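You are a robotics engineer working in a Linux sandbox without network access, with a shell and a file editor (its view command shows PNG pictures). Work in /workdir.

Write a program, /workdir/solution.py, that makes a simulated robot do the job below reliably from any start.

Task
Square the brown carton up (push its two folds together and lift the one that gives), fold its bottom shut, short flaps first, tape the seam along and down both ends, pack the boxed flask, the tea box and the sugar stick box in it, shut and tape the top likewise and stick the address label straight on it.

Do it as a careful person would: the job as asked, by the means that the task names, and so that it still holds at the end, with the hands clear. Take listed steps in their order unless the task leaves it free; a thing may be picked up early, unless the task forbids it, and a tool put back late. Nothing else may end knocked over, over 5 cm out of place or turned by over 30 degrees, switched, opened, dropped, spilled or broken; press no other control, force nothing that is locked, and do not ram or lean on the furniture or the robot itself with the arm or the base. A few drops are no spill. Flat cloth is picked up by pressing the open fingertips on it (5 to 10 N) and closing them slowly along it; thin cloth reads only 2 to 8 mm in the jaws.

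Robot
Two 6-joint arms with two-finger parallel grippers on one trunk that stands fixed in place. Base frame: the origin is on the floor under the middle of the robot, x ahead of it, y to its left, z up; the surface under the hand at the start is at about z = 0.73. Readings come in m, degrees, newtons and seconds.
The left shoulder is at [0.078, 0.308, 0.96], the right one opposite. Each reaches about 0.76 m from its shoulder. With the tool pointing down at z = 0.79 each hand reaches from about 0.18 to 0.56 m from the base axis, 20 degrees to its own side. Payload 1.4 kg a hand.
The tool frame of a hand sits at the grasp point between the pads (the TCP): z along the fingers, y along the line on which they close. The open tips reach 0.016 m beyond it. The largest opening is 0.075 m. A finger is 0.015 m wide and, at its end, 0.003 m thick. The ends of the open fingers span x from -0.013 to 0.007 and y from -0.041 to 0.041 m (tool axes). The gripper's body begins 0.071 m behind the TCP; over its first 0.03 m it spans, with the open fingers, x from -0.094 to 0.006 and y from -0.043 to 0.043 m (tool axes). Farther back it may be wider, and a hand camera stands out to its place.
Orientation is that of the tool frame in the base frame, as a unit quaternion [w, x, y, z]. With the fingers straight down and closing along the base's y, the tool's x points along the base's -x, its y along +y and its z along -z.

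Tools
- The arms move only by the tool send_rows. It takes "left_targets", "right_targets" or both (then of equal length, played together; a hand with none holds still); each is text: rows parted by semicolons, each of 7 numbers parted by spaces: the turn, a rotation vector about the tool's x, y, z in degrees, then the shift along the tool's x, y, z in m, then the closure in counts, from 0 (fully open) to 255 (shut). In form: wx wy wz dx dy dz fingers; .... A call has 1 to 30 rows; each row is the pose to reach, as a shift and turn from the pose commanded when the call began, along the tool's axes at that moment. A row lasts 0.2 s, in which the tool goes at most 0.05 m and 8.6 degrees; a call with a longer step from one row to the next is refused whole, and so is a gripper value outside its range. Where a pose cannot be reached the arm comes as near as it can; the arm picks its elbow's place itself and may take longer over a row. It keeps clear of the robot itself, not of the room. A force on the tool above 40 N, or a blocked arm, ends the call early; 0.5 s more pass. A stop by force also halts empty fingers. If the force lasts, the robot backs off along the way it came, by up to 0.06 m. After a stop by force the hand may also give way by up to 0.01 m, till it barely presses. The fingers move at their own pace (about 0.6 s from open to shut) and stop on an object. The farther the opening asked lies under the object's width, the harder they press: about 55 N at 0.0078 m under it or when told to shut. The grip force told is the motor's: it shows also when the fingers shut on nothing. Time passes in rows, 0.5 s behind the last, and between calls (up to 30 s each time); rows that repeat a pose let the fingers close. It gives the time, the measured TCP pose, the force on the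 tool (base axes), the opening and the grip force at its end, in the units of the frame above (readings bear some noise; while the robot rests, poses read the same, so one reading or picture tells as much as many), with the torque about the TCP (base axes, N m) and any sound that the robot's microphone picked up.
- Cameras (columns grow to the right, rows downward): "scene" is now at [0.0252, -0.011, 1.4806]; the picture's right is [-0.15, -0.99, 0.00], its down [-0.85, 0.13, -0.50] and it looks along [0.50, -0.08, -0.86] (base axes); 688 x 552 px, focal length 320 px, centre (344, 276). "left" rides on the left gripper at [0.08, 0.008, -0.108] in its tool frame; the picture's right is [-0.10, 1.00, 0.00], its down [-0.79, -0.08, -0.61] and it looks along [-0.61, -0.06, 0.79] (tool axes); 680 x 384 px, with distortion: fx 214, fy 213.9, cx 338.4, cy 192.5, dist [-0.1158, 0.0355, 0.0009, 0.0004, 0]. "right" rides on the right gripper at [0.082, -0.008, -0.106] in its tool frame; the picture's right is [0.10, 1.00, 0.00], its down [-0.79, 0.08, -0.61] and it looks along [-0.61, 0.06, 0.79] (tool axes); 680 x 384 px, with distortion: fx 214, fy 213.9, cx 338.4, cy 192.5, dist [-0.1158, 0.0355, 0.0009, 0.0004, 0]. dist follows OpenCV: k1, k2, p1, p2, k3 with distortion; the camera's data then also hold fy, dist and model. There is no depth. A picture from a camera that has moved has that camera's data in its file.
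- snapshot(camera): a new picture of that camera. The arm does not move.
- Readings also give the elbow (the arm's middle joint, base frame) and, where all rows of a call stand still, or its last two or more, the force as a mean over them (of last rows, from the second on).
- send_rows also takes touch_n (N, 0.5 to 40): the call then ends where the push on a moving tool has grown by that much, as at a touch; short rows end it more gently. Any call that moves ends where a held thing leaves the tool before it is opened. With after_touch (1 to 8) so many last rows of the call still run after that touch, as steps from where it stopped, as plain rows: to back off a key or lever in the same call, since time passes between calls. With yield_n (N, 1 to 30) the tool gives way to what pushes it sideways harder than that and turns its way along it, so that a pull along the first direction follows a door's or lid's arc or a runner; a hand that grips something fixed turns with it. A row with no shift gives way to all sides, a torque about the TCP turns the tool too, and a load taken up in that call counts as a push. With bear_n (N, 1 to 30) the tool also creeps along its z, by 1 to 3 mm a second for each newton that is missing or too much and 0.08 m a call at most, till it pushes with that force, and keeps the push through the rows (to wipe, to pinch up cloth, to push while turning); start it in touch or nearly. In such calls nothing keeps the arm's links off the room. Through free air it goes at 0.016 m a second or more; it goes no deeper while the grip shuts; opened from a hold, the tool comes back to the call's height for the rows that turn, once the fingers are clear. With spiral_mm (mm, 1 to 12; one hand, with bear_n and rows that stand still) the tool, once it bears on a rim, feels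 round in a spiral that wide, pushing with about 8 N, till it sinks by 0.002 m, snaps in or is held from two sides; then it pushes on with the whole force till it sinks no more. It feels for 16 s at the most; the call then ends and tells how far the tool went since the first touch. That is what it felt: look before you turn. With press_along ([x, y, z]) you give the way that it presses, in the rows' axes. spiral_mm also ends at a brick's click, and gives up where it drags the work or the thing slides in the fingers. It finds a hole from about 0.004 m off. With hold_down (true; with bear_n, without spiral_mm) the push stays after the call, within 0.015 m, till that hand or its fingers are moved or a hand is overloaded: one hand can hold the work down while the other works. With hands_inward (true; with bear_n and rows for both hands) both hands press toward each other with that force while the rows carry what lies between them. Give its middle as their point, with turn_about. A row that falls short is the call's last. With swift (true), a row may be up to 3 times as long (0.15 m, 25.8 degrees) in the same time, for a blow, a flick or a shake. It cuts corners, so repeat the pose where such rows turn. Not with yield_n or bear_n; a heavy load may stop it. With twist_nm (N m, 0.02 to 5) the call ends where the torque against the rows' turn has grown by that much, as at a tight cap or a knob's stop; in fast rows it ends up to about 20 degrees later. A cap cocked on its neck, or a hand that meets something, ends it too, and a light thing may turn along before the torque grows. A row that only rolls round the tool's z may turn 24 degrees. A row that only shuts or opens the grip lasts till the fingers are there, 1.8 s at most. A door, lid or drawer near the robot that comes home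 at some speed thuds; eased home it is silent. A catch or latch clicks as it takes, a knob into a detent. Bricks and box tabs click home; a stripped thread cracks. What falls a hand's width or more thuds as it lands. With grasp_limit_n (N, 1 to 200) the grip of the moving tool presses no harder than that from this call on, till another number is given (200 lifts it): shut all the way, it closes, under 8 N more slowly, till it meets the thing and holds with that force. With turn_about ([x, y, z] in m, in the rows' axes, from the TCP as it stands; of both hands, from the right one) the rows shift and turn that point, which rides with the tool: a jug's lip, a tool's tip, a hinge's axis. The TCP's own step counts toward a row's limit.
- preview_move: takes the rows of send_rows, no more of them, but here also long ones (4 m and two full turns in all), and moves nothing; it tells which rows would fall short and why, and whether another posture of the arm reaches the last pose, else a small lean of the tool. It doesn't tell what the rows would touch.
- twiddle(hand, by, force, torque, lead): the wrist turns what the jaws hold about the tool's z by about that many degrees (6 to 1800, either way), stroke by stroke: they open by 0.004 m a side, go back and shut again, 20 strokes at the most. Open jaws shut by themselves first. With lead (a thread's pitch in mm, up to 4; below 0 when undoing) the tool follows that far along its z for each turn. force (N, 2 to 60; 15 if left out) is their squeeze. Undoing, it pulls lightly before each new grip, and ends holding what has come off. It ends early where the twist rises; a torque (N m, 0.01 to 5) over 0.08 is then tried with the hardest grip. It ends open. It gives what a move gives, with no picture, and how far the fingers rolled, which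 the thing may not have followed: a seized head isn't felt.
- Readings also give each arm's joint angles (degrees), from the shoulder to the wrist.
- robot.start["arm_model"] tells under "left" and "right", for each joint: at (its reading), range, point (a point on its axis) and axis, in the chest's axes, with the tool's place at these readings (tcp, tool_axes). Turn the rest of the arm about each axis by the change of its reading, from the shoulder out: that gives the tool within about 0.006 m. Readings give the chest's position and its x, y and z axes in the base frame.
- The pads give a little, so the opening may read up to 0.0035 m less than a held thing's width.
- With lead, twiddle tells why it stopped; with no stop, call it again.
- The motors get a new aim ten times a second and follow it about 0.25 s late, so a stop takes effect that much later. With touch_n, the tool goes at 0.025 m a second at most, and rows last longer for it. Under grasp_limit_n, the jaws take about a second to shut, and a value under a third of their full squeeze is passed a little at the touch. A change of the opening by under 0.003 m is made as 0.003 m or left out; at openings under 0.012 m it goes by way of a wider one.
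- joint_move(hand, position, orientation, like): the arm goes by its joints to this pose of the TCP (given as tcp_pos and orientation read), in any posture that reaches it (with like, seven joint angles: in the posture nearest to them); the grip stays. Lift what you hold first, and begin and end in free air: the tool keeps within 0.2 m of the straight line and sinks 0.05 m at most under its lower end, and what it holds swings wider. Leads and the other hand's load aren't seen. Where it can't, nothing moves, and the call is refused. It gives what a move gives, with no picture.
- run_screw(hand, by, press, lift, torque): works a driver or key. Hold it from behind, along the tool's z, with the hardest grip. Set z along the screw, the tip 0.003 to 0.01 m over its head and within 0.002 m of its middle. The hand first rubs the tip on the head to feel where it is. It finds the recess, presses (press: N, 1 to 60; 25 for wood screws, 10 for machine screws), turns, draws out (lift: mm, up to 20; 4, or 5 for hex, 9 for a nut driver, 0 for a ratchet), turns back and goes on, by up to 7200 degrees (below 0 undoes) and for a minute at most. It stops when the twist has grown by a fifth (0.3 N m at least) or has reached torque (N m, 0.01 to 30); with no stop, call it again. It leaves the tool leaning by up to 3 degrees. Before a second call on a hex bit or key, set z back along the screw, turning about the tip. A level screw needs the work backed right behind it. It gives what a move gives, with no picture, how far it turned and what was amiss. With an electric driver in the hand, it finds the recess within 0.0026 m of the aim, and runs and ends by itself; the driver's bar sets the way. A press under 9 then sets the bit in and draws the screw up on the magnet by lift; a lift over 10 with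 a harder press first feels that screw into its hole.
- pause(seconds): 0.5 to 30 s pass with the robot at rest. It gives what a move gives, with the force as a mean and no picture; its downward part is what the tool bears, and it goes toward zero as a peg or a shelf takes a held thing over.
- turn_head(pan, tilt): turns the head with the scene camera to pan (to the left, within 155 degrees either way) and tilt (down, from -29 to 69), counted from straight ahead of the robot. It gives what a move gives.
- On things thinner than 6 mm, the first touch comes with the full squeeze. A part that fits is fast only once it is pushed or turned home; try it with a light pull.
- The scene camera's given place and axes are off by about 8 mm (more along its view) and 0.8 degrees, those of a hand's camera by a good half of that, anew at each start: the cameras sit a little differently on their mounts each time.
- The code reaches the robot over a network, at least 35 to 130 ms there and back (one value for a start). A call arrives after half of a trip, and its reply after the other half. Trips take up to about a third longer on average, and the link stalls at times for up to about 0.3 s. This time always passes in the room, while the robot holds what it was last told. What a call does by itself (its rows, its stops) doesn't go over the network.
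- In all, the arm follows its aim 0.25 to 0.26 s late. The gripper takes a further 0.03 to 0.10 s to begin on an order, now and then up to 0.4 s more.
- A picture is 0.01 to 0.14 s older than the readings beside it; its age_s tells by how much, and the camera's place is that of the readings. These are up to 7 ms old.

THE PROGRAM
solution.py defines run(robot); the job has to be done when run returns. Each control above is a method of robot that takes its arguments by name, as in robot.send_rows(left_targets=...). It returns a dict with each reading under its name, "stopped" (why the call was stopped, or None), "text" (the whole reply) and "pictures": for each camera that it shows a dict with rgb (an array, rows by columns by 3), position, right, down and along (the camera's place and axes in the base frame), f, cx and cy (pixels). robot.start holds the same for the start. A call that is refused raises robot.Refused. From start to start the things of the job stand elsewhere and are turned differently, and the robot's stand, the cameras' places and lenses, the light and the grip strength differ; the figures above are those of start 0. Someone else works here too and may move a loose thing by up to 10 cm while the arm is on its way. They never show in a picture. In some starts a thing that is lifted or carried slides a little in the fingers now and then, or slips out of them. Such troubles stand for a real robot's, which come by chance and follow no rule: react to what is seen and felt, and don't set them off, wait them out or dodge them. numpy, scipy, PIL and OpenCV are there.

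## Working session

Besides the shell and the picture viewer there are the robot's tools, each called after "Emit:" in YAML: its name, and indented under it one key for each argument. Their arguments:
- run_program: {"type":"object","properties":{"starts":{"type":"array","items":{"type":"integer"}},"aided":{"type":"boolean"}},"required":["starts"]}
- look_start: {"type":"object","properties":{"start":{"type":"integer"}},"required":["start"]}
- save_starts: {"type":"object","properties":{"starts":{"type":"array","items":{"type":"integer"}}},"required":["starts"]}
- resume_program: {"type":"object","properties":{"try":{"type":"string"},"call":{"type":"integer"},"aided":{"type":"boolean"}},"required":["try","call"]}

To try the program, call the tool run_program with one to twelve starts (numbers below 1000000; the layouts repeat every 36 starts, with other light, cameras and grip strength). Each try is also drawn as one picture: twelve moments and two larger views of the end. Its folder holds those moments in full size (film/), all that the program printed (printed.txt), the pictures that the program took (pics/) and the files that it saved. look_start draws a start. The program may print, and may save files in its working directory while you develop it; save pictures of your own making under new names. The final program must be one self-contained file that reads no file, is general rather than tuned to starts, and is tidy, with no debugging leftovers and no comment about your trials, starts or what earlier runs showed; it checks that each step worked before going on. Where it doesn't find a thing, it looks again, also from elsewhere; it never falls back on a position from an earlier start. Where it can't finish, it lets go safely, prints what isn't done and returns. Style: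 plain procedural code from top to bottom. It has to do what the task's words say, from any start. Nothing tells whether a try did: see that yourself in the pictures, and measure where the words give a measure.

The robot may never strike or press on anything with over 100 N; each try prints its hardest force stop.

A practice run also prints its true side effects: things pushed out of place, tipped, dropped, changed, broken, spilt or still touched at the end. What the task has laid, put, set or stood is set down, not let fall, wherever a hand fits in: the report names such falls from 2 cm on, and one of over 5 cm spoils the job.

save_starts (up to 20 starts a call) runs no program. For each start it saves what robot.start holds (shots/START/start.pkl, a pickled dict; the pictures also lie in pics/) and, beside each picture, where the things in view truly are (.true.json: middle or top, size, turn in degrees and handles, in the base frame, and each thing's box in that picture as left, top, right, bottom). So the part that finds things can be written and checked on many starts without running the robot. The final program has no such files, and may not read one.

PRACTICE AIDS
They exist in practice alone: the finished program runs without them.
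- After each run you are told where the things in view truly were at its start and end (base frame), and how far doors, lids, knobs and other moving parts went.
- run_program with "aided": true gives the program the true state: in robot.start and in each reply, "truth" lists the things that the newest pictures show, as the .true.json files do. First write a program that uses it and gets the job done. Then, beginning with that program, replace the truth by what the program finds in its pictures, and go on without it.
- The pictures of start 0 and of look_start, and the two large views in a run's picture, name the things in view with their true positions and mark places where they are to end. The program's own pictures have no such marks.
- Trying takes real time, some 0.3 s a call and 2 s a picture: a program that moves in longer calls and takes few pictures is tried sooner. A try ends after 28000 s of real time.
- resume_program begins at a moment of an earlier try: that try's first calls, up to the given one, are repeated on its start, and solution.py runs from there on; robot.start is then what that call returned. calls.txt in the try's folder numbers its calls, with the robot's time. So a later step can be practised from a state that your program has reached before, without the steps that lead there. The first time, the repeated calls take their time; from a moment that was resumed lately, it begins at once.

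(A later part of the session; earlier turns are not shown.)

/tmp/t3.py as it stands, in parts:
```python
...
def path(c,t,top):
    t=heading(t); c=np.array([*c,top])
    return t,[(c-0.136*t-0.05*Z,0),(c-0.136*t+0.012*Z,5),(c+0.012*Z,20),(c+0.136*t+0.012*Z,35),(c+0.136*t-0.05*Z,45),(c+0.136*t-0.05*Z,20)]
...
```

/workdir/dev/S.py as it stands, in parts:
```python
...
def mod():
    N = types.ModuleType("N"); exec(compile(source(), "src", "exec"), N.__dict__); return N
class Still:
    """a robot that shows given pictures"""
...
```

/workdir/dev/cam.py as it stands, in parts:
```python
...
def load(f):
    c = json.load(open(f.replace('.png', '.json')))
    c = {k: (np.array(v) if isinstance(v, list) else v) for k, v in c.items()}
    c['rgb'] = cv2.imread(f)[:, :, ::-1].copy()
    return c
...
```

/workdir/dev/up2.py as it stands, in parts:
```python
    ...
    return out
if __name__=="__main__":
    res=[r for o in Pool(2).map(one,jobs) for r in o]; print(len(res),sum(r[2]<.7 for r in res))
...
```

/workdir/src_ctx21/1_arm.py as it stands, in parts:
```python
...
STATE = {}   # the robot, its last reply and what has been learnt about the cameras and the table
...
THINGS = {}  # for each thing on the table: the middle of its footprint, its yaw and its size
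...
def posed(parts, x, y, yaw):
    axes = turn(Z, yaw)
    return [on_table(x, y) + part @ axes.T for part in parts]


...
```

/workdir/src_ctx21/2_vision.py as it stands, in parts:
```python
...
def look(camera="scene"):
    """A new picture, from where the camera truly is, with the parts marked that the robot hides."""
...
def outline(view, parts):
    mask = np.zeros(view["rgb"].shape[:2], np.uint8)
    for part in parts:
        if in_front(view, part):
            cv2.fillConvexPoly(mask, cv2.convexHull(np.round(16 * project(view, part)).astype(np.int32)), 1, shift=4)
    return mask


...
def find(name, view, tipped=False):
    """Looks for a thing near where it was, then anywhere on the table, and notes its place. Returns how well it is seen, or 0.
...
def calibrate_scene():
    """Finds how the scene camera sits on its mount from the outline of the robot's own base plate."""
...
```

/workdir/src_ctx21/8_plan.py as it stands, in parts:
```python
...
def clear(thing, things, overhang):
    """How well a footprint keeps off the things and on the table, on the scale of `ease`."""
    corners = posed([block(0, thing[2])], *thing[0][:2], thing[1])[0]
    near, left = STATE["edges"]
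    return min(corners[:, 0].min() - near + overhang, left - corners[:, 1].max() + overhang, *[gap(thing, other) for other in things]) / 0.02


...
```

View /workdir/runs/125_start123/film.png

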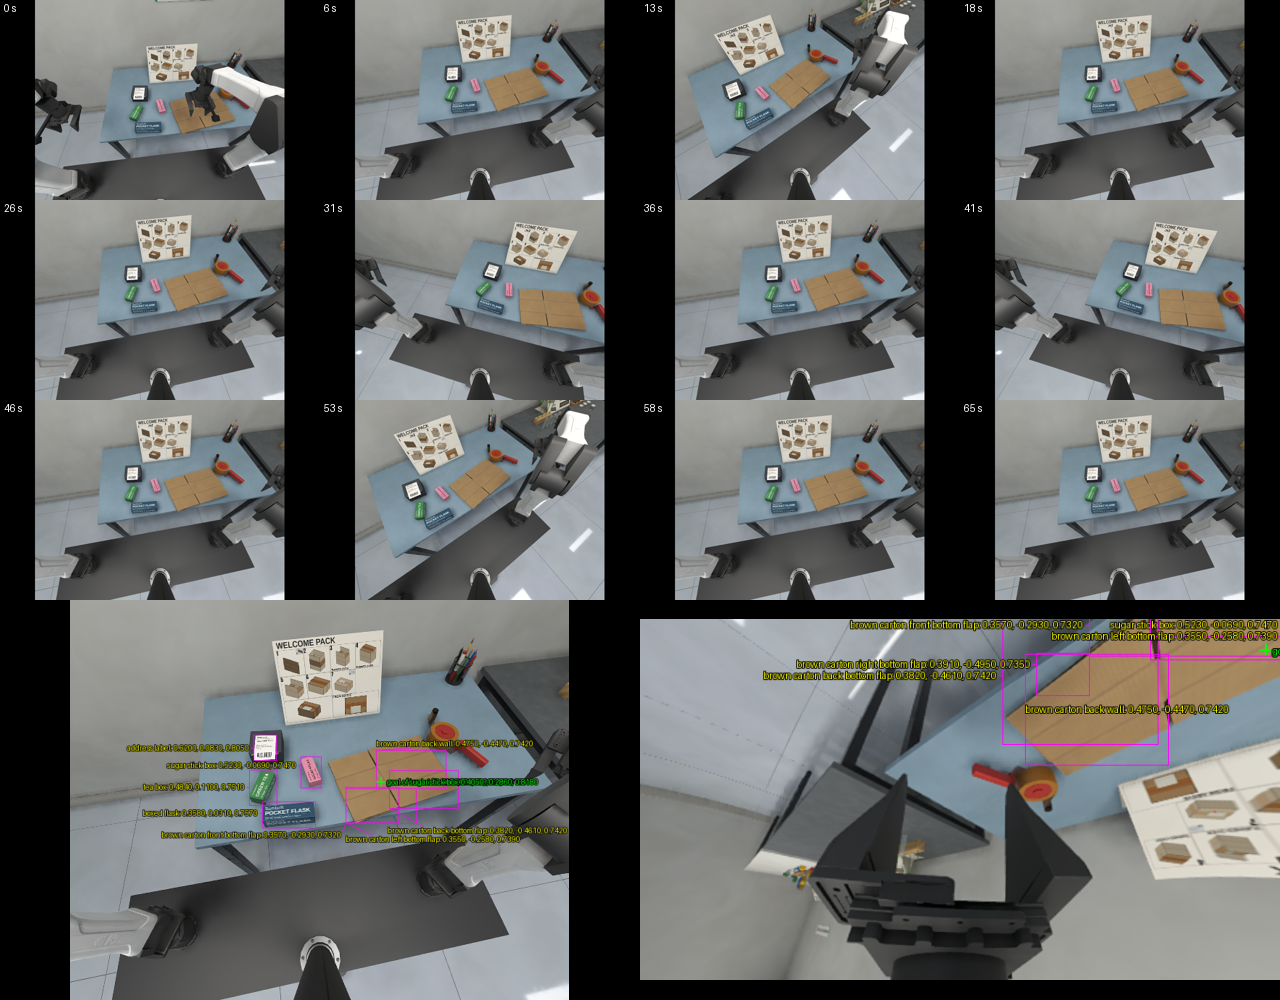

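View /workdir/runs/125_start126/film.png

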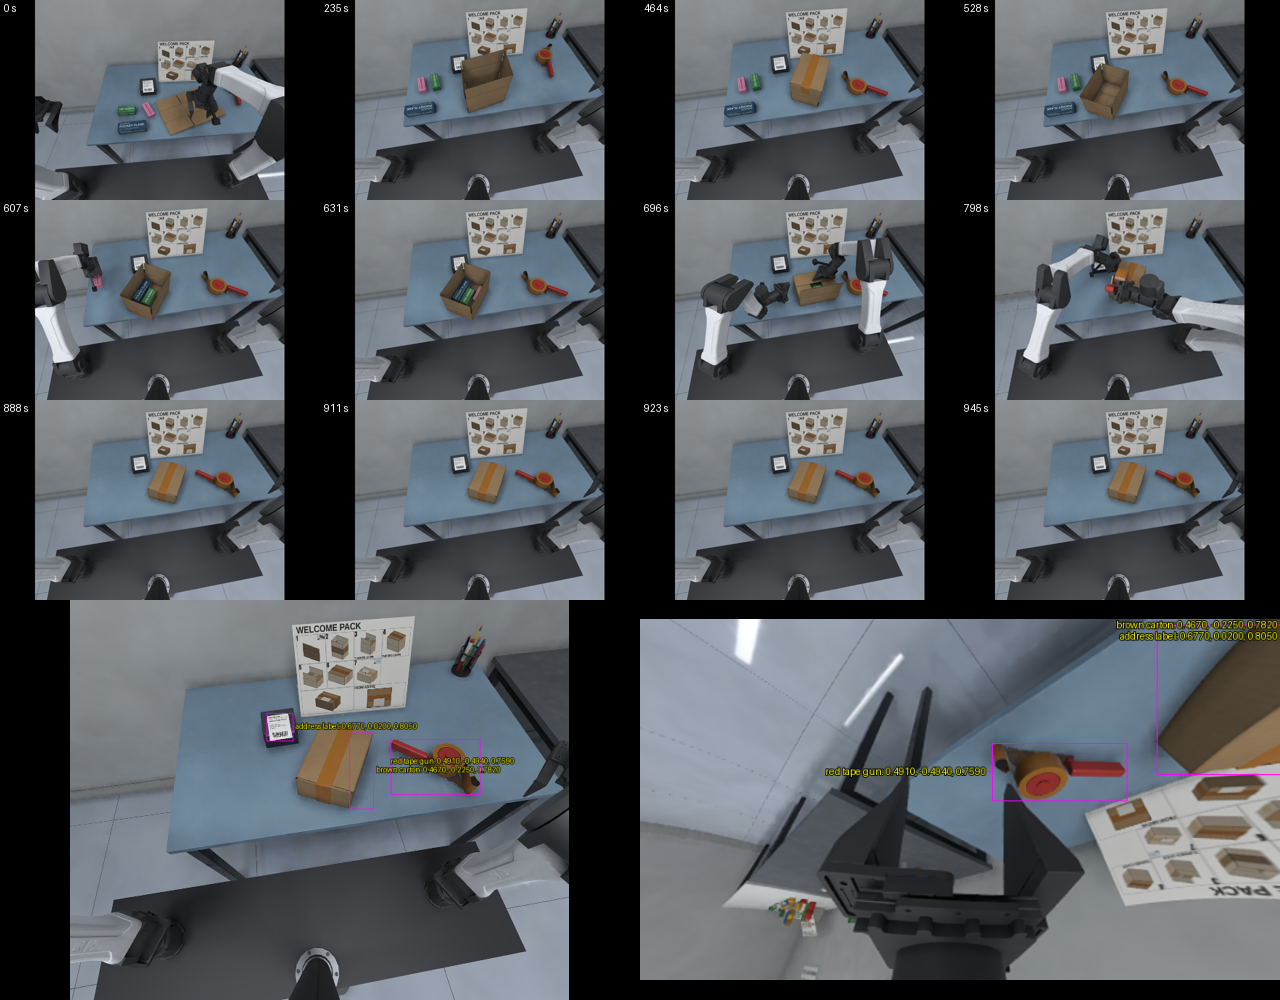

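```bash
cd /workdir && sed -n 1,353p src/2_vision.py
```

```text
# ---------------------------------------------------------------- pictures

# Colours are logarithms of red/green and blue/green, counted from the table's.
NEUTRAL = (0.18, -0.13)
BROWN = (0.38, -0.43)
ORANGE = (0.6, -0.83)
PLATE = block((0.039, 0, 0.87), (0.238, 0.856, 0))
FINGERS = [np.array(part) / 1000 for part in (
    [[5.6, -38.3, 16], [4.2, -41.2, 16], [-6.1, -37.5, 13.6], [-39.5, -37.5, -32.6], [7, -43.9, -12.8]],
    [[-39.5, -37.5, -32.6], [7, -43.9, -12.8], [7, -64.1, -61.7]],
    [[5, 37.7, 16], [4.8, 40.1, 16], [-7.4, 37.5, 14.9], [-39.7, 37.5, -36], [7, 43.9, -13.2]],
    [[-39.7, 37.5, -36], [7, 43.9, -13.2], [7, 59.4, -50.5], [7, 59.5, -70]])]


def project(view, points):
    d = (points - view["position"]) @ view["axes"]
    return view["middle"] + view["f"] * d[..., :2] / np.maximum(d[..., 2:], 0.02)


def on_level(view, pixels, z):
    rays = np.c_[(pixels - view["middle"]) / view["f"], np.ones(len(pixels))] @ view["axes"].T
    return view["position"] + rays * (z - view["position"][2]) / rays[:, 2:]


def corrected(view, error):
    """The view of a camera that is shifted and turned on its mount."""
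    return dict(view, position=view["position"] + view["axes"] @ error[:3], axes=view["axes"] @ Rotation.from_rotvec(error[3:]).as_matrix())


def carried(view, old, new):
    """The view of a camera that rides along from one pose of the tool to another."""
    R = new[1] @ old[1].T
    return dict(view, position=new[0] + R @ (view["position"] - old[0]), axes=R @ view["axes"])


def develop(picture, camera):
    """A picture without distortion and its colours, where the robot's readings place it."""
    rgb = np.asarray(picture["rgb"])
    if picture.get("dist") is not None:
        lens = np.array([[picture["f"], 0, picture["cx"]], [0, picture["fy"], picture["cy"]], [0, 0, 1]])
        rgb = cv2.undistort(rgb, lens, np.array(picture["dist"], float))
    light = np.log(cv2.GaussianBlur(rgb.astype(np.float32), (0, 0), 0.7) + 1)
    colour = np.dstack([light[..., 0] - light[..., 1], light[..., 2] - light[..., 1], light[..., 1]])
    if camera not in STATE["table colour"]:
        bright = colour[colour[..., 2] > np.percentile(colour[..., 2], 30)]
        blueness = bright[:, 1] - bright[:, 0]
        STATE["table colour"][camera] = np.median(bright[blueness > np.percentile(blueness, 95) - 0.08], axis=0)
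    return {"rgb": rgb, "colour": colour - STATE["table colour"][camera], "f": picture["f"], "position": np.array(picture["position"]),
            "axes": np.column_stack([picture[k] for k in ("right", "down", "along")]),
            "middle": np.array([picture["cx"], picture["cy"]]) - 0.5, "print": 7 if camera == "scene" else 31}


def look(camera="scene"):
    """A new picture, from where the camera truly is, with the parts marked that the robot hides."""
    picture = STATE["robot"].snapshot(camera=camera)["pictures"][camera]
    view = corrected(develop(picture, camera), STATE["mount"][camera])
    if camera in HANDS:
        view = carried(view, read_pose(camera), pose(camera))
    arms = np.zeros(view["rgb"].shape[:2], np.uint8)
    for hand in HANDS:
        middles, radii = present_body(hand)
        middles, radii = np.vstack([middles, np.linspace(root(hand), middles[0], 6)]), np.r_[radii, np.full(6, 0.06)]
        for pixel, depth, radius in zip(project(view, middles), (middles - view["position"]) @ view["axes"][:, 2], radii):
            if depth > 0.05:
                cv2.circle(arms, (int(pixel[0]), int(pixel[1])), int(view["f"] * (radius + 0.02) / depth), 1, -1)
    grey = (distance(view, NEUTRAL) < 0.13) | (view["colour"][..., 2] < -1.6)
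    solid = cv2.morphologyEx((grey * arms).astype(np.uint8), cv2.MORPH_OPEN, np.ones((4, 4)))
    if camera == "scene":
        solid |= outline(view, [PLATE])
    return dict(view, hidden=cv2.dilate(solid, np.ones((5, 5))) > 0)


def distance(view, colour):
    return np.hypot(view["colour"][..., 0] - colour[0], view["colour"][..., 1] - colour[1])


def tinted(view, colour):
    """Evidence for a colour: +1 on it, -1 on the table and on grey, NaN on other colours and behind the arms."""
    length = np.hypot(*colour)
    along = view["colour"][..., :2] @ colour / length
    aside = view["colour"][..., :2] @ (colour[1], -colour[0]) / length
    other = (np.abs(aside) > 0.16 + 0.1 * length) & (distance(view, NEUTRAL) > 0.13)
    evidence = np.where(distance(view, NEUTRAL) < 0.06, -1, np.clip(2 * along / length - 1, -1, 1))
    return np.where(other | view["hidden"], np.nan, evidence).astype(np.float32)


def without_print(evidence, width):
    """Evidence for a convex thing with the print and the glare on it left out; these may cut it by this width."""
    patches = cv2.morphologyEx(cv2.morphologyEx((evidence > 0).astype(np.uint8), cv2.MORPH_OPEN, np.ones((3, 3))), cv2.MORPH_CLOSE, np.ones((width, width)))
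    for contour in cv2.findContours(patches, cv2.RETR_EXTERNAL, cv2.CHAIN_APPROX_SIMPLE)[0]:
        hull = cv2.convexHull(contour)
        if cv2.contourArea(hull) < 1.7 * cv2.contourArea(contour):
            cv2.fillConvexPoly(patches, hull, 1)
    return np.where((cv2.erode(patches, np.ones((5, 5))) > 0) & ~(evidence > 0.5), 0.5, evidence)


def in_front(view, points):
    return ((points - view["position"]) @ view["axes"][:, 2]).min() > 0.03


def outline(view, parts):
    mask = np.zeros(view["rgb"].shape[:2], np.uint8)
    for part in parts:
        if in_front(view, part):
            cv2.fillConvexPoly(mask, cv2.convexHull(np.round(16 * project(view, part)).astype(np.int32)), 1, shift=4)
    return mask


def edge_points(view, parts, evidence, reach):
    """Where the evidence steps down near the outline of the parts: the two corners of each edge, the place between
    them, the outward direction and the pixel."""
    uv, first, spots = project(view, np.concatenate(parts)), 0, [np.zeros((0, 3))]
    for part in parts:
        hull = first + cv2.convexHull(uv[first:first + len(part)].astype(np.float32), returnPoints=False)[:, 0]
        first += len(part)
        for i, j in zip(hull, np.roll(hull, -1)) if in_front(view, part) else ():
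            count = min(int(np.linalg.norm(uv[j] - uv[i]) / 2.5), 60)
            spots.append(np.c_[np.full(count, i), np.full(count, j), (np.arange(count) + 0.5) / max(count, 1)])
    i, j, part = np.concatenate(spots).T
    i, j, part = i.astype(int), j.astype(int), part[:, None]
    along = (uv[j] - uv[i]) / np.linalg.norm(uv[j] - uv[i], axis=1)[:, None]
    out = along[:, ::-1] * [1, -1]
    at = uv[i] + part * (uv[j] - uv[i])
    outer = map_coordinates(outline(view, parts), (at + 1.8 * out).T[::-1], order=0, cval=1) == 0
    i, j, part, along, out, at = (a[outer] for a in (i, j, part, along, out, at))
    offsets = np.arange(-reach - 2, reach + 2.1, 0.25)
    across = at[:, None] + offsets[:, None] * out[:, None]
    line = np.mean([map_coordinates(evidence, (across + k * along[:, None]).T[::-1], order=1, cval=np.nan).T for k in (-1, 0, 1)], axis=0)
    step = np.nan_to_num(sum(line[:, 8 - k:len(offsets) - 8 - k] - line[:, 8 + k:len(offsets) - 8 + k] for k in (2, 4, 6, 8)) / 8)
    best = (step * (1 - 0.3 * (offsets[8:-8] / reach) ** 2)).argmax(1)
    keep = (step.max(1) > 0.3) & (best > 0) & (best < step.shape[1] - 1)
    return [a[keep] for a in (i, j, part, out, at + offsets[8 + best][:, None] * out)]


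def fit(scenes, guess, spread, reaches=(10, 6, 3, 2)):
    """Moves a model till its outline lies on the steps of the evidence. scenes(x) gives, for each picture, the view,
    the model's convex parts and the evidence. Returns x and how many points of the outline agree with it."""
    x, spread = np.array(guess, float), np.array(spread, float)
    for reach in reaches:
        found = [edge_points(*scene, reach) for scene in scenes(x)]

        def misfit(x):
            gaps = []
            for (view, parts, _), (i, j, part, out, at) in zip(scenes(x), found):
                uv = project(view, np.concatenate(parts))
                gaps.append(((uv[i] + part * (uv[j] - uv[i]) - at) * out).sum(1))
            return np.concatenate(gaps)

        gaps, step = misfit(x), np.zeros(len(x))
        slopes = np.column_stack([(misfit(x + 0.01 * change) - gaps) / 0.01 for change in np.diag(spread)])
        for scale in (1, 0.5, 0.25, 0.25, 0.25):
            weights = 1 / (1 + ((gaps + slopes @ step) / (scale * reach)) ** 2) / max(reach, 3) ** 2
            step = -np.linalg.solve(slopes.T * weights @ slopes + np.eye(len(x)), slopes.T * weights @ gaps + (x - guess) / spread)
        x = x + step * spread
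    return x, int((np.abs(gaps + slopes @ step) < 1).sum())


def climb(view, model, evidence, guess, spread):
    """Shifts a model till it covers as much of the evidence as it can. Returns what it covers and its parameters."""
    evidence, reluctance = np.nan_to_num(evidence), 3 + 0.001 * outline(view, model(guess)).sum()

    def cover(x):
        mask = outline(view, model(x))
        left, top, width, height = cv2.boundingRect(mask)
        window = np.s_[top:top + height, left:left + width]
        return (evidence[window] * mask[window]).sum() - reluctance * (((x - guess) / spread) ** 2).sum()

    x = np.array(guess, float)
    best = cover(x)
    for scale in (1, 0.5, 0.25, 0.12):
        for _ in range(8):
            before = best
            for change in np.vstack([np.diag(spread), -np.diag(spread)]) * scale:
                score = cover(x + change)
                if score > best:
                    best, x = score, x + change
            if best == before:
                break
    return best, x


def locate(view, model, evidence, guesses, spread):
    """The parameters of a model that suit a picture best, and how well they do: 1 for a whole and sharp match."""
    spread = np.array(spread, float)
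    x = max((climb(view, model, evidence, np.array(guess, float), spread) for guess in guesses), key=lambda found: found[0])[1]
    x = fit(lambda x: [(view, model(x), evidence)], x, spread)[0]
    mask = outline(view, model(x))
    width = int(np.sqrt(mask.sum()) / 8) * 2 + 5
    band = np.ones((width, width))
    inside, around = evidence[mask > cv2.erode(mask, band)], evidence[cv2.dilate(mask, band) > mask]
    if min(np.isfinite(inside).sum() - 0.2 * len(inside), np.isfinite(around).sum() - 0.15 * len(around)) <= 0:
        return x, 0.0
    return x, (np.nanmean(inside) - np.nanmean(around)) / 2


def share(pixels, region):
    """Which part of a region the pixels take up."""
    return pixels[region > 0].sum() / (np.count_nonzero(region) + 1)


def blobs(view, evidence, z, count=2):
    """Where the largest patches of evidence lie over the table, taken to be at the height z."""
    mask = cv2.morphologyEx((np.nan_to_num(evidence) > 0).astype(np.uint8), cv2.MORPH_CLOSE, np.ones((5, 5)))
    _, _, stats, middles = cv2.connectedComponentsWithStats(cv2.morphologyEx(mask, cv2.MORPH_OPEN, np.ones((3, 3))))
    spots = on_level(view, middles[1:], z)[np.argsort(-stats[1:, cv2.CC_STAT_AREA]), :2]
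    near, left = STATE["edges"]
    return spots[(spots[:, 0] > near - 0.05) & (spots[:, 0] < 1.05) & (spots[:, 1] < left + 0.05) & (spots[:, 1] > -0.9)][:count]


# ---------------------------------------------------------------- the things

BOXES = {"flask": ((0.17, 0.054, 0.054), (-0.13, 0.07)), "tea": ((0.115, 0.052, 0.042), (-0.27, -0.46)), "sugar": ((0.11, 0.045, 0.035), (0.63, 0.07))}
ROLL = np.array([[0.033 + 0.055 * cos(a), 0.0075 + 0.055 * sin(a), w] for a in range(0, 360, 20) for w in (-0.024, 0.024)])
GUN = [ROLL, block((-0.09, -0.018, 0), (0.126, 0.022, 0.03))]
NOSE = block((0.1415, -0.0505, 0), (0.024, 0.024, 0.05))
SIDE_PLATE = np.array([[x, y, -0.029] for x, y in ((-0.045, 0.021), (-0.045, -0.028), (0.15, -0.06), (0.15, -0.04), (0.065, 0.02))])
ON_PLATE = (0, 0)  # the gun's roll about its length and the droop of its tail
ATTITUDES = [ON_PLATE, (90, 6), (180, 4), (270, 22), (270, -48)]
LABEL = block((-0.026, 0, 0.075), (0.114, 0.076, 0))
LEAFLET = np.array([[-0.0965, -0.21, 0], [-0.0965, 0.21, 0], [0.06, -0.21, 0.265], [0.06, 0.21, 0.265]])
FLAT = [np.array([[u + du, v, np.interp(v, (0.035, 0.203), (0.0135, 0.0055))] for du in (0, 0.091) for v in strip])
        for u in (-0.1365, -0.0455, 0.0455) for strip in ((0.203, 0.12), (0.12, 0.035), (0.035, -0.045), (-0.045, -0.125), (-0.125, -0.203))]


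def shape(name, view):
    """A thing's parts in its own frame, the evidence for it in a picture, its size and the yaws at which to look for it."""
    light = np.where(view["hidden"], np.nan, view["colour"][..., 2])
    if name in BOXES:
        size, colour = BOXES[name]
        size = THINGS[name][2] if name in THINGS else size
        return [block((0, 0, size[2] / 2), size)], without_print(tinted(view, colour), view["print"]), size, range(0, 180, 45)
    if name == "gun":
        warm = np.maximum(view["colour"][..., :2] @ (1.0, -1.0) - 0.3, 2 * view["colour"][..., 0] - 1.2)
        warm = np.where(np.isnan(light) | (distance(view, BROWN) < 0.12), np.nan, np.clip(3 * warm - 1.5, -1, 1))
        return [part + 0.029 * Z for part in GUN], warm, (0.307, 0.125, 0.058), range(0, 360, 45)
    if name == "feeder":
        grey = (distance(view, (0.08, -0.04)) < 0.2) & (view["colour"][..., 0] > -0.06)
        dark = np.where(grey & ~view["hidden"], np.clip(-2.5 * light - 1.2, -1, 1), -1)
        between = cv2.morphologyEx(cv2.morphologyEx((dark > 0).astype(np.uint8), cv2.MORPH_OPEN, np.ones((2, 2))), cv2.MORPH_CLOSE, np.ones((35, 35)))
        dark = np.where(distance(view, NEUTRAL) < 0.12, np.where(between, 1, np.nan), dark)
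        return [block((0, 0, 0.0375), (0.118, 0.12, 0.075)), LABEL], dark, (0.156, 0.12, 0.075), (-20, 20)
    if name == "leaflet":
        white = np.where(distance(view, NEUTRAL) < 0.1, np.clip(8 * light - 2.4, -1, 1), -1)
        return [LEAFLET], without_print(np.where(np.isnan(light), np.nan, white), 31), (0.193, 0.42, 0.265, 30), (-15, 15)
    return FLAT, tinted(view, BROWN), (0.273, 0.413, 0.014), (-20, 20)


def gun_frame(x, roll, droop):
    """The middle and the axes of the gun where it rests on the table, rolled about its length and with its tail drooping."""
    axes = turn(Z, x[2]) @ turn(Y, -droop) @ turn(X, roll)
    return on_table(*x[:2]) - (np.vstack([*GUN, NOSE, SIDE_PLATE]) @ axes[2]).min() * Z, axes


def locate_gun(view, warm):
    """Looks for the gun, however it lies, wherever there is something as red as its handle. Returns its place, the match and its attitude."""
    orange = cv2.morphologyEx((distance(view, ORANGE) < 0.2).astype(np.uint8), cv2.MORPH_OPEN, np.ones((2, 2)))
    for contour in cv2.findContours(orange, cv2.RETR_EXTERNAL, cv2.CHAIN_APPROX_SIMPLE)[0]:
        cv2.fillConvexPoly(orange, cv2.convexHull(contour), 1)
    red, found = (view["colour"][..., 0] > 0.7) & (orange == 0), [(None, 0, ON_PLATE)]
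    for attitude in ATTITUDES:
        middle, axes = gun_frame((0, 0, 0), *attitude)
        *parts, plate, tail = [middle - TABLE * Z + part @ axes.T for part in (*GUN, SIDE_PLATE, block((-0.106, -0.018, 0), (0.06, 0.008, 0.012)))]
        for spot in blobs(view, red, TABLE + tail[:, 2].mean(), 4):
            guesses = [(*(spot - (turn(Z, yaw) @ tail.mean(0))[:2]), yaw) for yaw in range(0, 360, 10)]
            x = max(guesses, key=lambda guess: np.fmax(warm[outline(view, posed(parts, *guess)) > 0], -0.1).sum())
            for _ in range(3):
                middle, axes = gun_frame(x, *attitude)
                covered = cv2.dilate(outline(view, posed([plate], *x)), np.ones((5, 5))) * ((view["position"] - middle) @ axes[:, 2] < 0)
                x, match = locate(view, lambda x: posed(parts, *x), np.where((covered > 0) & (warm < 0), np.nan, warm), [x], (0.02, 0.02, 12))
                bar = outline(view, posed([tail], *x)) * ~view["hidden"]
                found.append((x, match - 0.4 * share(warm > 0, covered) - 0.3 * share(~red, bar), attitude))
    return max(found, key=lambda option: option[1])


def find(name, view, tipped=False):
    """Looks for a thing near where it was, then anywhere on the table, and notes its place. Returns how well it is seen, or 0.
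    A `tipped` box has come to stand on its end, or to lie again."""
    parts, evidence, size, yaws = shape(name, view)
    if tipped:
        parts, size = [block((0, 0, size[0] / 2), size[::-1])], size[::-1]

    def near(guesses):
        return (*locate(view, lambda x: posed(parts, *x), evidence, guesses, (0.02, 0.02, 12)), ON_PLATE) if guesses else (None, 0, ON_PLATE)

    found = [near([(*THINGS[name][0][:2], THINGS[name][1])] if name in THINGS and not tipped else [])]
    if name == "gun" and found[0][1] < 0.78:
        found.append(locate_gun(view, evidence))
    if max(match for _, match, _ in found) < 0.6:
        found.append(near([(*spot, yaw) for spot in blobs(view, evidence, TABLE + size[2] / 2) for yaw in yaws]))
    x, match, attitude = max(found, key=lambda option: option[1])
    if match < (0.62 if tipped else 0.5):
        return 0
    THINGS[name] = (on_table(*x[:2]), wrap(x[2]), (0.307, 0.125, 0.15) if attitude[0] % 180 else size)
    if name == "gun":
        STATE["attitude"] = attitude
    return match


def find_either_way(name, view, close_view):
    """Like `find`, but a box is taken to have tipped if that suits the picture much better, or if a hand's picture agrees on it."""
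    match = find(name, view)
    if name not in BOXES or match > 0.7 and not close_view or not all(map(at_rest, HANDS)):
        return match
    before = dict(THINGS)
    close = close_view and find(name, close_view, True) and THINGS[name]
    THINGS.update(before)
    rival = find(name, view, True)
    if rival > match + 0.08 or rival and close and np.linalg.norm(close[0] - THINGS[name][0]) < 0.012:
        return rival
    THINGS.update(before)
    return match


def find_edges(view):
    """The x of the table's near edge and the y of its left edge."""
    blue = ((distance(view, (0, 0)) < 0.07) & (view["colour"][..., 2] > -0.45)).astype(np.uint8)
    _, labels, stats, _ = cv2.connectedComponentsWithStats(cv2.morphologyEx(blue, cv2.MORPH_OPEN, np.ones((3, 3))))
    areas = np.r_[0, stats[1:, cv2.CC_STAT_AREA]]
    spots = on_level(view, np.argwhere(areas[labels] > 0.15 * areas.max())[:, ::-1], TABLE)
    STATE["edges"] = np.percentile(spots[:, 0], 0.5), np.percentile(spots[:, 1], 99.7)


def survey(*needed, close_view=None):
    """Notes anew where the needed things are; where one isn't seen, looks again with the hands aside and the head turned."""
    for pan in (None, -10, 15, -35):
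        if pan is not None:
            rest(*[hand for hand in HANDS if not ARMS[hand]["held"] and not ARMS[hand]["way"][3].any()])
            STATE["robot"].turn_head(pan=pan, tilt=62)
        view = look()
        needed = [name for name in needed if not find_either_way(name, view, close_view)]
        if pan is not None:
            STATE["robot"].turn_head(pan=-10, tilt=62)
        if not needed:
            return
    raise Trouble("can't find the " + " and the ".join(needed))


def glance():
    """Notes things that have clearly been moved. The arms may hide too much of them to tell more."""
    view = look()
    for name, before in list(THINGS.items()):
        if name in (*BOXES, "gun") and (find(name, view) < 0.68 or np.linalg.norm(THINGS[name][0] - before[0]) < 0.025):
            THINGS[name] = before


# ---------------------------------------------------------------- the carton

# A standing carton's yaw points to its far long wall; a lying one's along its flaps, from the near ones to the far ones.
RIM = {"bottom up": 0.187, "upright": 0.105}
LYING = {"lying": (0.273, 0.247, 0.177), "on end": (0.193, 0.177, 0.247)}
FLAP = 0.085
OPEN, SHUT = (0, 0, 0, 0), (90, 90, 90, 90)
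```

```bash
cd /workdir && sed -n 474,549p src/2_vision.py; ls runs/125_start126/pics | grep png | tail -42 | tr '\n' ' '; cat dev/S.py
```

```text
         "right": [((0.30, -0.30, 0.90), (20, 85, 0)), ((0.42, -0.25, 0.88), (5, 55, 0)), ((0.40, -0.45, 0.90), (30, 70, 0)),
                   ((0.43, -0.28, 0.88), (55, 46, 0)), ((0.42, -0.22, 0.90), (20, 30, -90))]}


def calibrate_scene():
    """Finds how the scene camera sits on its mount from the outline of the robot's own base plate."""
    STATE["robot"].turn_head(pan=-10, tilt=62)
    view = look()
    dark = -2 * np.exp(2 * view["colour"][..., 2])
    fits = [fit(lambda x: [(corrected(view, x), [PLATE], dark)], np.zeros(6), (0.01, 0.01, 0.02, 0.02, 0.02, 0.02), (40, 28, 20, 14, 10, 7, 4, 2, 2)[first:])
            for first in (0, 1, 3)]
    error, agree = max(fits, key=lambda found: found[1])
    check(agree > 90, "the base plate isn't seen")
    STATE["mount"]["scene"] = STATE["mount"]["scene"] + error
    find_edges(corrected(view, error))


def take_looks(hand):
    """Pictures of the things from several postures, each with the pose at which it was taken."""
    looks = []
    for p, angles in LOOKS[hand]:
        travel(hand, way(p, tool(*angles), WIDE))
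        looks.append((look(hand), joints(hand), pose(hand)))
    rest(hand)
    return looks


def calibrate_arm(hand, looks, home):
    """Finds the hand camera's place from the fingers in its pictures, then the offsets of the joints from the things in them.
    The readings' position is about true in the posture `home`."""
    view, _, (p, R) = looks[0]
    light = np.log(cv2.GaussianBlur(np.max([v["rgb"].mean(2) for v, _, _ in looks], axis=0), (0, 0), 0.7) + 1)
    dark = 1 - (np.clip(light - np.median(light[300:330, 300:380]), 0.15, 0.75) - 0.15) / 0.3
    fingers = [p + (part * [1, SIDE[hand], 1]) @ R.T for part in FINGERS]
    mount = fit(lambda x: [(corrected(view, np.r_[x, 0, 0, 0]), fingers, dark)], np.zeros(3), np.full(3, 0.005), (24, 16, 10, 5, 3, 2))[0]
    marks = []
    for view, q, at in looks:
        for name in (*BOXES, "flat"):
            parts, evidence = shape(name, view)[:2]
            marks.append((posed(parts, *THINGS[name][0][:2], THINGS[name][1]), evidence))

    def shift(x):
        return forward(hand, home)[0][4] - forward(hand, home + x[:6])[0][4] + x[6:9]

    def scenes(x):
        views = []
        for view, q, at in looks:
            points, axes = forward(hand, q + x[:6])
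            views += [carried(corrected(view, np.r_[mount, x[9:]]), at, (points[4] + shift(x), axes))] * 4
        return [(view, *mark) for view, mark in zip(views, marks)]

    x, agree = fit(scenes, np.zeros(12), (0.7, 0.7, 0.7, 2.5, 2.5, 2.5) + (0.002,) * 3 + (0.005,) * 3, (24, 16, 10, 6, 3, 2))
    check(agree > 300, "the %s hand's pictures don't match the scene" % hand)
    STATE["mount"][hand] = np.r_[mount, x[9:]]
    ARMS[hand].update(offset=x[:6], shift=shift(x))
    ARMS[hand]["way"] = way(*pose(hand), WIDE)


def get_bearings():
    rest(*HANDS)
    STATE["table colour"].clear()
    calibrate_scene()
    THINGS.clear()
    names = (*BOXES, "flat", "gun", "feeder", "leaflet")
    survey(*names)
    STATE["drawings"] = drawings(look())
    STATE.setdefault("gun place", THINGS["gun"])
    for hand in HANDS:
        if not ARMS[hand]["offset"].any():
            before, looks = dict(THINGS), take_looks(hand)
            survey(*names)
            check(all(apart(before[name], THINGS[name]) < 0.015 for name in (*BOXES, "flat")), "something was moved")
            calibrate_arm(hand, looks, ARMS[hand]["home"])
    DONE.add("bearings")


324_scene.png 325_scene.png 327_left.png 332_scene.png 333_scene.png 335_scene.png 345_scene.png 346_scene.png 348_left.png 353_scene.png 354_scene.png 356_scene.png 365_scene.png 366_scene.png 367_scene.png 368_scene.png 371_scene.png 380_scene.png 383_scene.png 395_scene.png 402_scene.png 408_scene.png 413_scene.png 415_right.png 420_scene.png 422_scene.png 474_scene.png 481_scene.png 482_scene.png 484_right.png 486_scene.png 495_scene.png 500_scene.png 501_scene.png 506_scene.png 507_scene.png 512_scene.png 513_scene.png 518_scene.png 519_scene.png 524_scene.png 525_scene.png """offline access to the source"""
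import types, glob, pickle, json, cv2, numpy as np
from cam import load
from V import sheet, draw
def source(): return "".join(open(f).read() for f in sorted(glob.glob("/workdir/src/[0-9]_*.py")))
def mod():
    N = types.ModuleType("N"); exec(compile(source(), "src", "exec"), N.__dict__); return N
class Still:
    """a robot that shows given pictures"""
    def __init__(s, last, files): s.start = last; s.files = files
    def snapshot(s, camera): return dict(s.start, pictures={camera: load(s.files[camera])})
    def turn_head(s, **k): pass
def replay(N, file):
    camera, picture, state, truth = pickle.load(open(file, "rb")); st, arms, things, plan, *done = pickle.loads(state); N.DONE.clear(); N.DONE.update(*done)
    picture = dict(picture, rgb=cv2.imdecode(picture["rgb"], 1))
    class R:
        def snapshot(s, camera): return {"pictures": {camera: picture}}
    for d, new in ((N.STATE, st), (N.ARMS, arms), (N.THINGS, things), (N.PLAN, plan)): d.clear(); d.update(new)
    N.STATE["robot"] = R(); return camera, truth
```

```bash
cd /workdir && export OMP_NUM_THREADS=1 OPENBLAS_NUM_THREADS=1; nproc; cat dev/cam.py | head -20; cat > dev/first.py <<'EOF'
"""first look of every start that was run: calibrates the scene and finds the things offline"""
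import sys, glob, pickle, os
from S import *
def firsts():
    out = {}
    for d in sorted(glob.glob("/workdir/runs/*_start*")):
        if int(os.path.basename(d)[:3]) >= 101 and os.path.exists(d + "/pics/005_scene.png") and os.path.exists(d + "/pics/006_scene.png"):
            out[int(d.split("start")[1])] = d
    return out
def setup(N, d):
    base = pickle.load(open(glob.glob("/workdir/runs/122_start83/dbg/look_00[56].pkl")[0], "rb"))
    st, arms, things, plan, *done = pickle.loads(base[2])
    for dd, new in ((N.STATE, st), (N.ARMS, arms), (N.THINGS, {}), (N.PLAN, {})): dd.clear(); dd.update(new)
    N.STATE["table colour"] = {}; N.STATE["mount"] = {c: np.zeros(6) for c in ("scene", "left", "right")}
    r = Still({}, {"scene": d + "/pics/005_scene.png"}); N.STATE["robot"] = r
    N.calibrate_scene(); r.files["scene"] = d + "/pics/006_scene.png"
    return N.look()
def one(item):
    s, d = item; N = mod()
    try: view = setup(N, d)
    except Exception as e: return s, repr(e)
    m = {n: round(float(N.find(n, view)), 2) for n in (*N.BOXES, "flat", "gun", "feeder", "leaflet")}
    t = N.THINGS.get("leaflet")
    extra = ""
    if t:
        mask = N.outline(view, N.posed([N.LEAFLET], *t[0][:2], t[1])); c = view["colour"]
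        ins = c[cv2.erode(mask, np.ones((5, 5))) > 0]; ins = ins[ins[:, 2] > np.percentile(ins[:, 2], 50)]
        ring = c[cv2.dilate(mask, np.ones((15, 15))) > cv2.dilate(mask, np.ones((5, 5)))]; wall = ring[np.hypot(ring[:, 0] - .18, ring[:, 1] + .13) < 0.1]
        extra = "at %s %.0f paper %s wall %s" % (np.round(t[0][:2], 3), t[1], np.round(np.median(ins, 0), 2), np.round(np.percentile(wall[:, 2], 80), 2) if len(wall) else None)
    return s, " ".join("%.2f" % v for v in m.values()) + " " + extra
if __name__ == "__main__":
    from multiprocessing import Pool
    for s, r in sorted(Pool(os.cpu_count()).map(one, list(firsts().items())), key=lambda x: (x[0] % 36, x[0])): print(s % 36, s, r)
EOF
ls runs/122_start83/dbg | head -5; cd dev && time python3 first.py > /tmp/first0.txt; wc -l /tmp/first0.txt; sort -k9,9n /tmp/first0.txt | head -24; grep "^15 " /tmp/first0.txt
```

```text
1
import json, numpy as np, cv2
def load(f):
    c = json.load(open(f.replace('.png', '.json')))
    c = {k: (np.array(v) if isinstance(v, list) else v) for k, v in c.items()}
    c['rgb'] = cv2.imread(f)[:, :, ::-1].copy()
    return c
def project(c, P):
    d = np.asarray(P, float) - c['position']
    z = d @ c['along']; x = d @ c['right'] / z; y = d @ c['down'] / z
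    if 'dist' in c:
        k1, k2, p1, p2, _ = c['dist']; r = x*x + y*y; k = 1 + k1*r + k2*r*r
        x, y = x*k + 2*p1*x*y + p2*(r + 2*x*x), y*k + p1*(r + 2*y*y) + 2*p2*x*y
    return np.stack([c['cx'] + c['f']*x, c['cy'] + c.get('fy', c['f'])*y], -1)
def ray(c, uv):
    uv = np.asarray(uv, float).reshape(-1, 1, 2)
    K = np.array([[c['f'], 0, c['cx']], [0, c.get('fy', c['f']), c['cy']], [0, 0, 1]])
    n = cv2.undistortPoints(uv, K, np.array(c.get('dist', np.zeros(5)), float)).reshape(-1, 2)
    return c['along'] + n[:, :1]*c['right'] + n[:, 1:]*c['down']
def onz(c, uv, z):
    d = ray(c, uv); return c['position'] + d*((z - c['position'][2])/d[:, 2:])
004_scene_calibrate_scene.jpg
005_scene_get_bearings.jpg
006_scene_get_bearings.jpg
008_left_take_looks.jpg
010_left_take_looks.jpg
98 /tmp/first0.txt
15 123 0.78 0.73 0.62 0.82 0.79 0.70 0.00 
33 69 0.77 0.70 0.79 0.87 0.83 0.78 0.64 at [ 0.863 -0.205] -7 paper [ 0.19 -0.15  0.42] wall 0.09
18 54 0.83 0.76 0.81 0.93 0.80 0.71 0.65 at [ 0.866 -0.278] -2 paper [ 0.19 -0.15  0.42] wall 0.1
7 115 0.75 0.71 0.80 0.88 0.80 0.71 0.66 at [ 0.775 -0.13 ] 1 paper [ 0.19 -0.15  0.41] wall -0.0
12 120 0.75 0.79 0.81 0.92 0.81 0.73 0.67 at [ 0.841 -0.222] -1 paper [ 0.19 -0.15  0.41] wall 0.09
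12 84 0.83 0.82 0.80 0.93 0.83 0.73 0.67 at [ 0.844 -0.222] -1 paper [ 0.19 -0.14  0.41] wall 0.11
20 128 0.81 0.80 0.81 0.89 0.82 0.70 0.67 at [ 0.941 -0.253] -3 paper [ 0.19 -0.13  0.37] wall 0.06
33 33 0.79 0.71 0.80 0.84 0.81 0.74 0.67 at [ 0.853 -0.2  ] -7 paper [ 0.2  -0.15  0.44] wall 0.11
18 126 0.78 0.71 0.81 0.91 0.78 0.67 0.68 at [ 0.862 -0.275] -2 paper [ 0.19 -0.15  0.44] wall 0.12
7 43 0.58 0.69 0.80 0.88 0.79 0.71 0.68 at [ 0.775 -0.129] 0 paper [ 0.2  -0.15  0.42] wall 0.06
12 12 0.79 0.79 0.81 0.93 0.83 0.73 0.69 at [ 0.84  -0.219] -1 paper [ 0.19 -0.15  0.42] wall 0.1
23 95 0.75 0.81 0.80 0.88 0.81 0.74 0.69 at [ 0.774 -0.134] -6 paper [ 0.19 -0.15  0.44] wall 0.07
5 5 0.77 0.64 0.78 0.90 0.81 0.77 0.69 at [ 0.88  -0.141] 1 paper [ 0.2  -0.15  0.41] wall 0.08
14 122 0.80 0.75 0.76 0.88 0.83 0.71 0.70 at [ 0.773 -0.083] 3 paper [ 0.19 -0.15  0.43] wall 0.09
14 50 0.75 0.74 0.75 0.88 0.81 0.69 0.70 at [ 0.78  -0.088] 3 paper [ 0.19 -0.16  0.43] wall 0.08
17 89 0.73 0.73 0.75 0.91 0.80 0.71 0.70 at [ 0.869 -0.248] 1 paper [ 0.19 -0.14  0.38] wall 0.06
4 112 0.85 0.84 0.79 0.92 0.85 0.75 0.70 at [ 0.772 -0.338] 5 paper [ 0.19 -0.15  0.38] wall 0.05
23 131 0.79 0.81 0.79 0.87 0.84 0.73 0.71 at [ 0.767 -0.133] -7 paper [ 0.19 -0.15  0.48] wall 0.13
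23 23 0.76 0.79 0.80 0.87 0.81 0.72 0.71 at [ 0.766 -0.131] -6 paper [ 0.2  -0.16  0.46] wall 0.11
5 77 0.85 0.77 0.75 0.89 0.83 0.80 0.71 at [ 0.881 -0.143] -0 paper [ 0.18 -0.14  0.41] wall 0.09
7 7 0.74 0.69 0.79 0.87 0.79 0.73 0.71 at [ 0.781 -0.131] 1 paper [ 0.2  -0.15  0.44] wall 0.1
11 83 0.74 0.68 0.75 0.91 0.78 0.73 0.72 at [ 0.727 -0.221] 13 paper [ 0.2  -0.14  0.38] wall 0.07
2 110 0.59 0.74 0.75 0.89 0.78 0.66 0.72 at [ 0.911 -0.298] 1 paper [ 0.2  -0.15  0.4 ] wall 0.1
6 78 0.76 0.75 0.76 0.88 0.80 0.68 0.72 at [ 0.939 -0.241] 0 paper [ 0.19 -0.16  0.39] wall 0.07
15 15 0.71 0.72 0.79 0.84 0.81 0.71 0.85 at [ 0.884 -0.214] -1 paper [ 0.19 -0.15  0.47] wall 0.15
15 51 0.80 0.75 0.79 0.86 0.81 0.71 0.83 at [ 0.885 -0.213] -1 paper [ 0.19 -0.15  0.44] wall 0.13
15 123 0.78 0.73 0.62 0.82 0.79 0.70 0.00 
real	1m13.971s
user	2m16.411s
sys	0m2.195s
```

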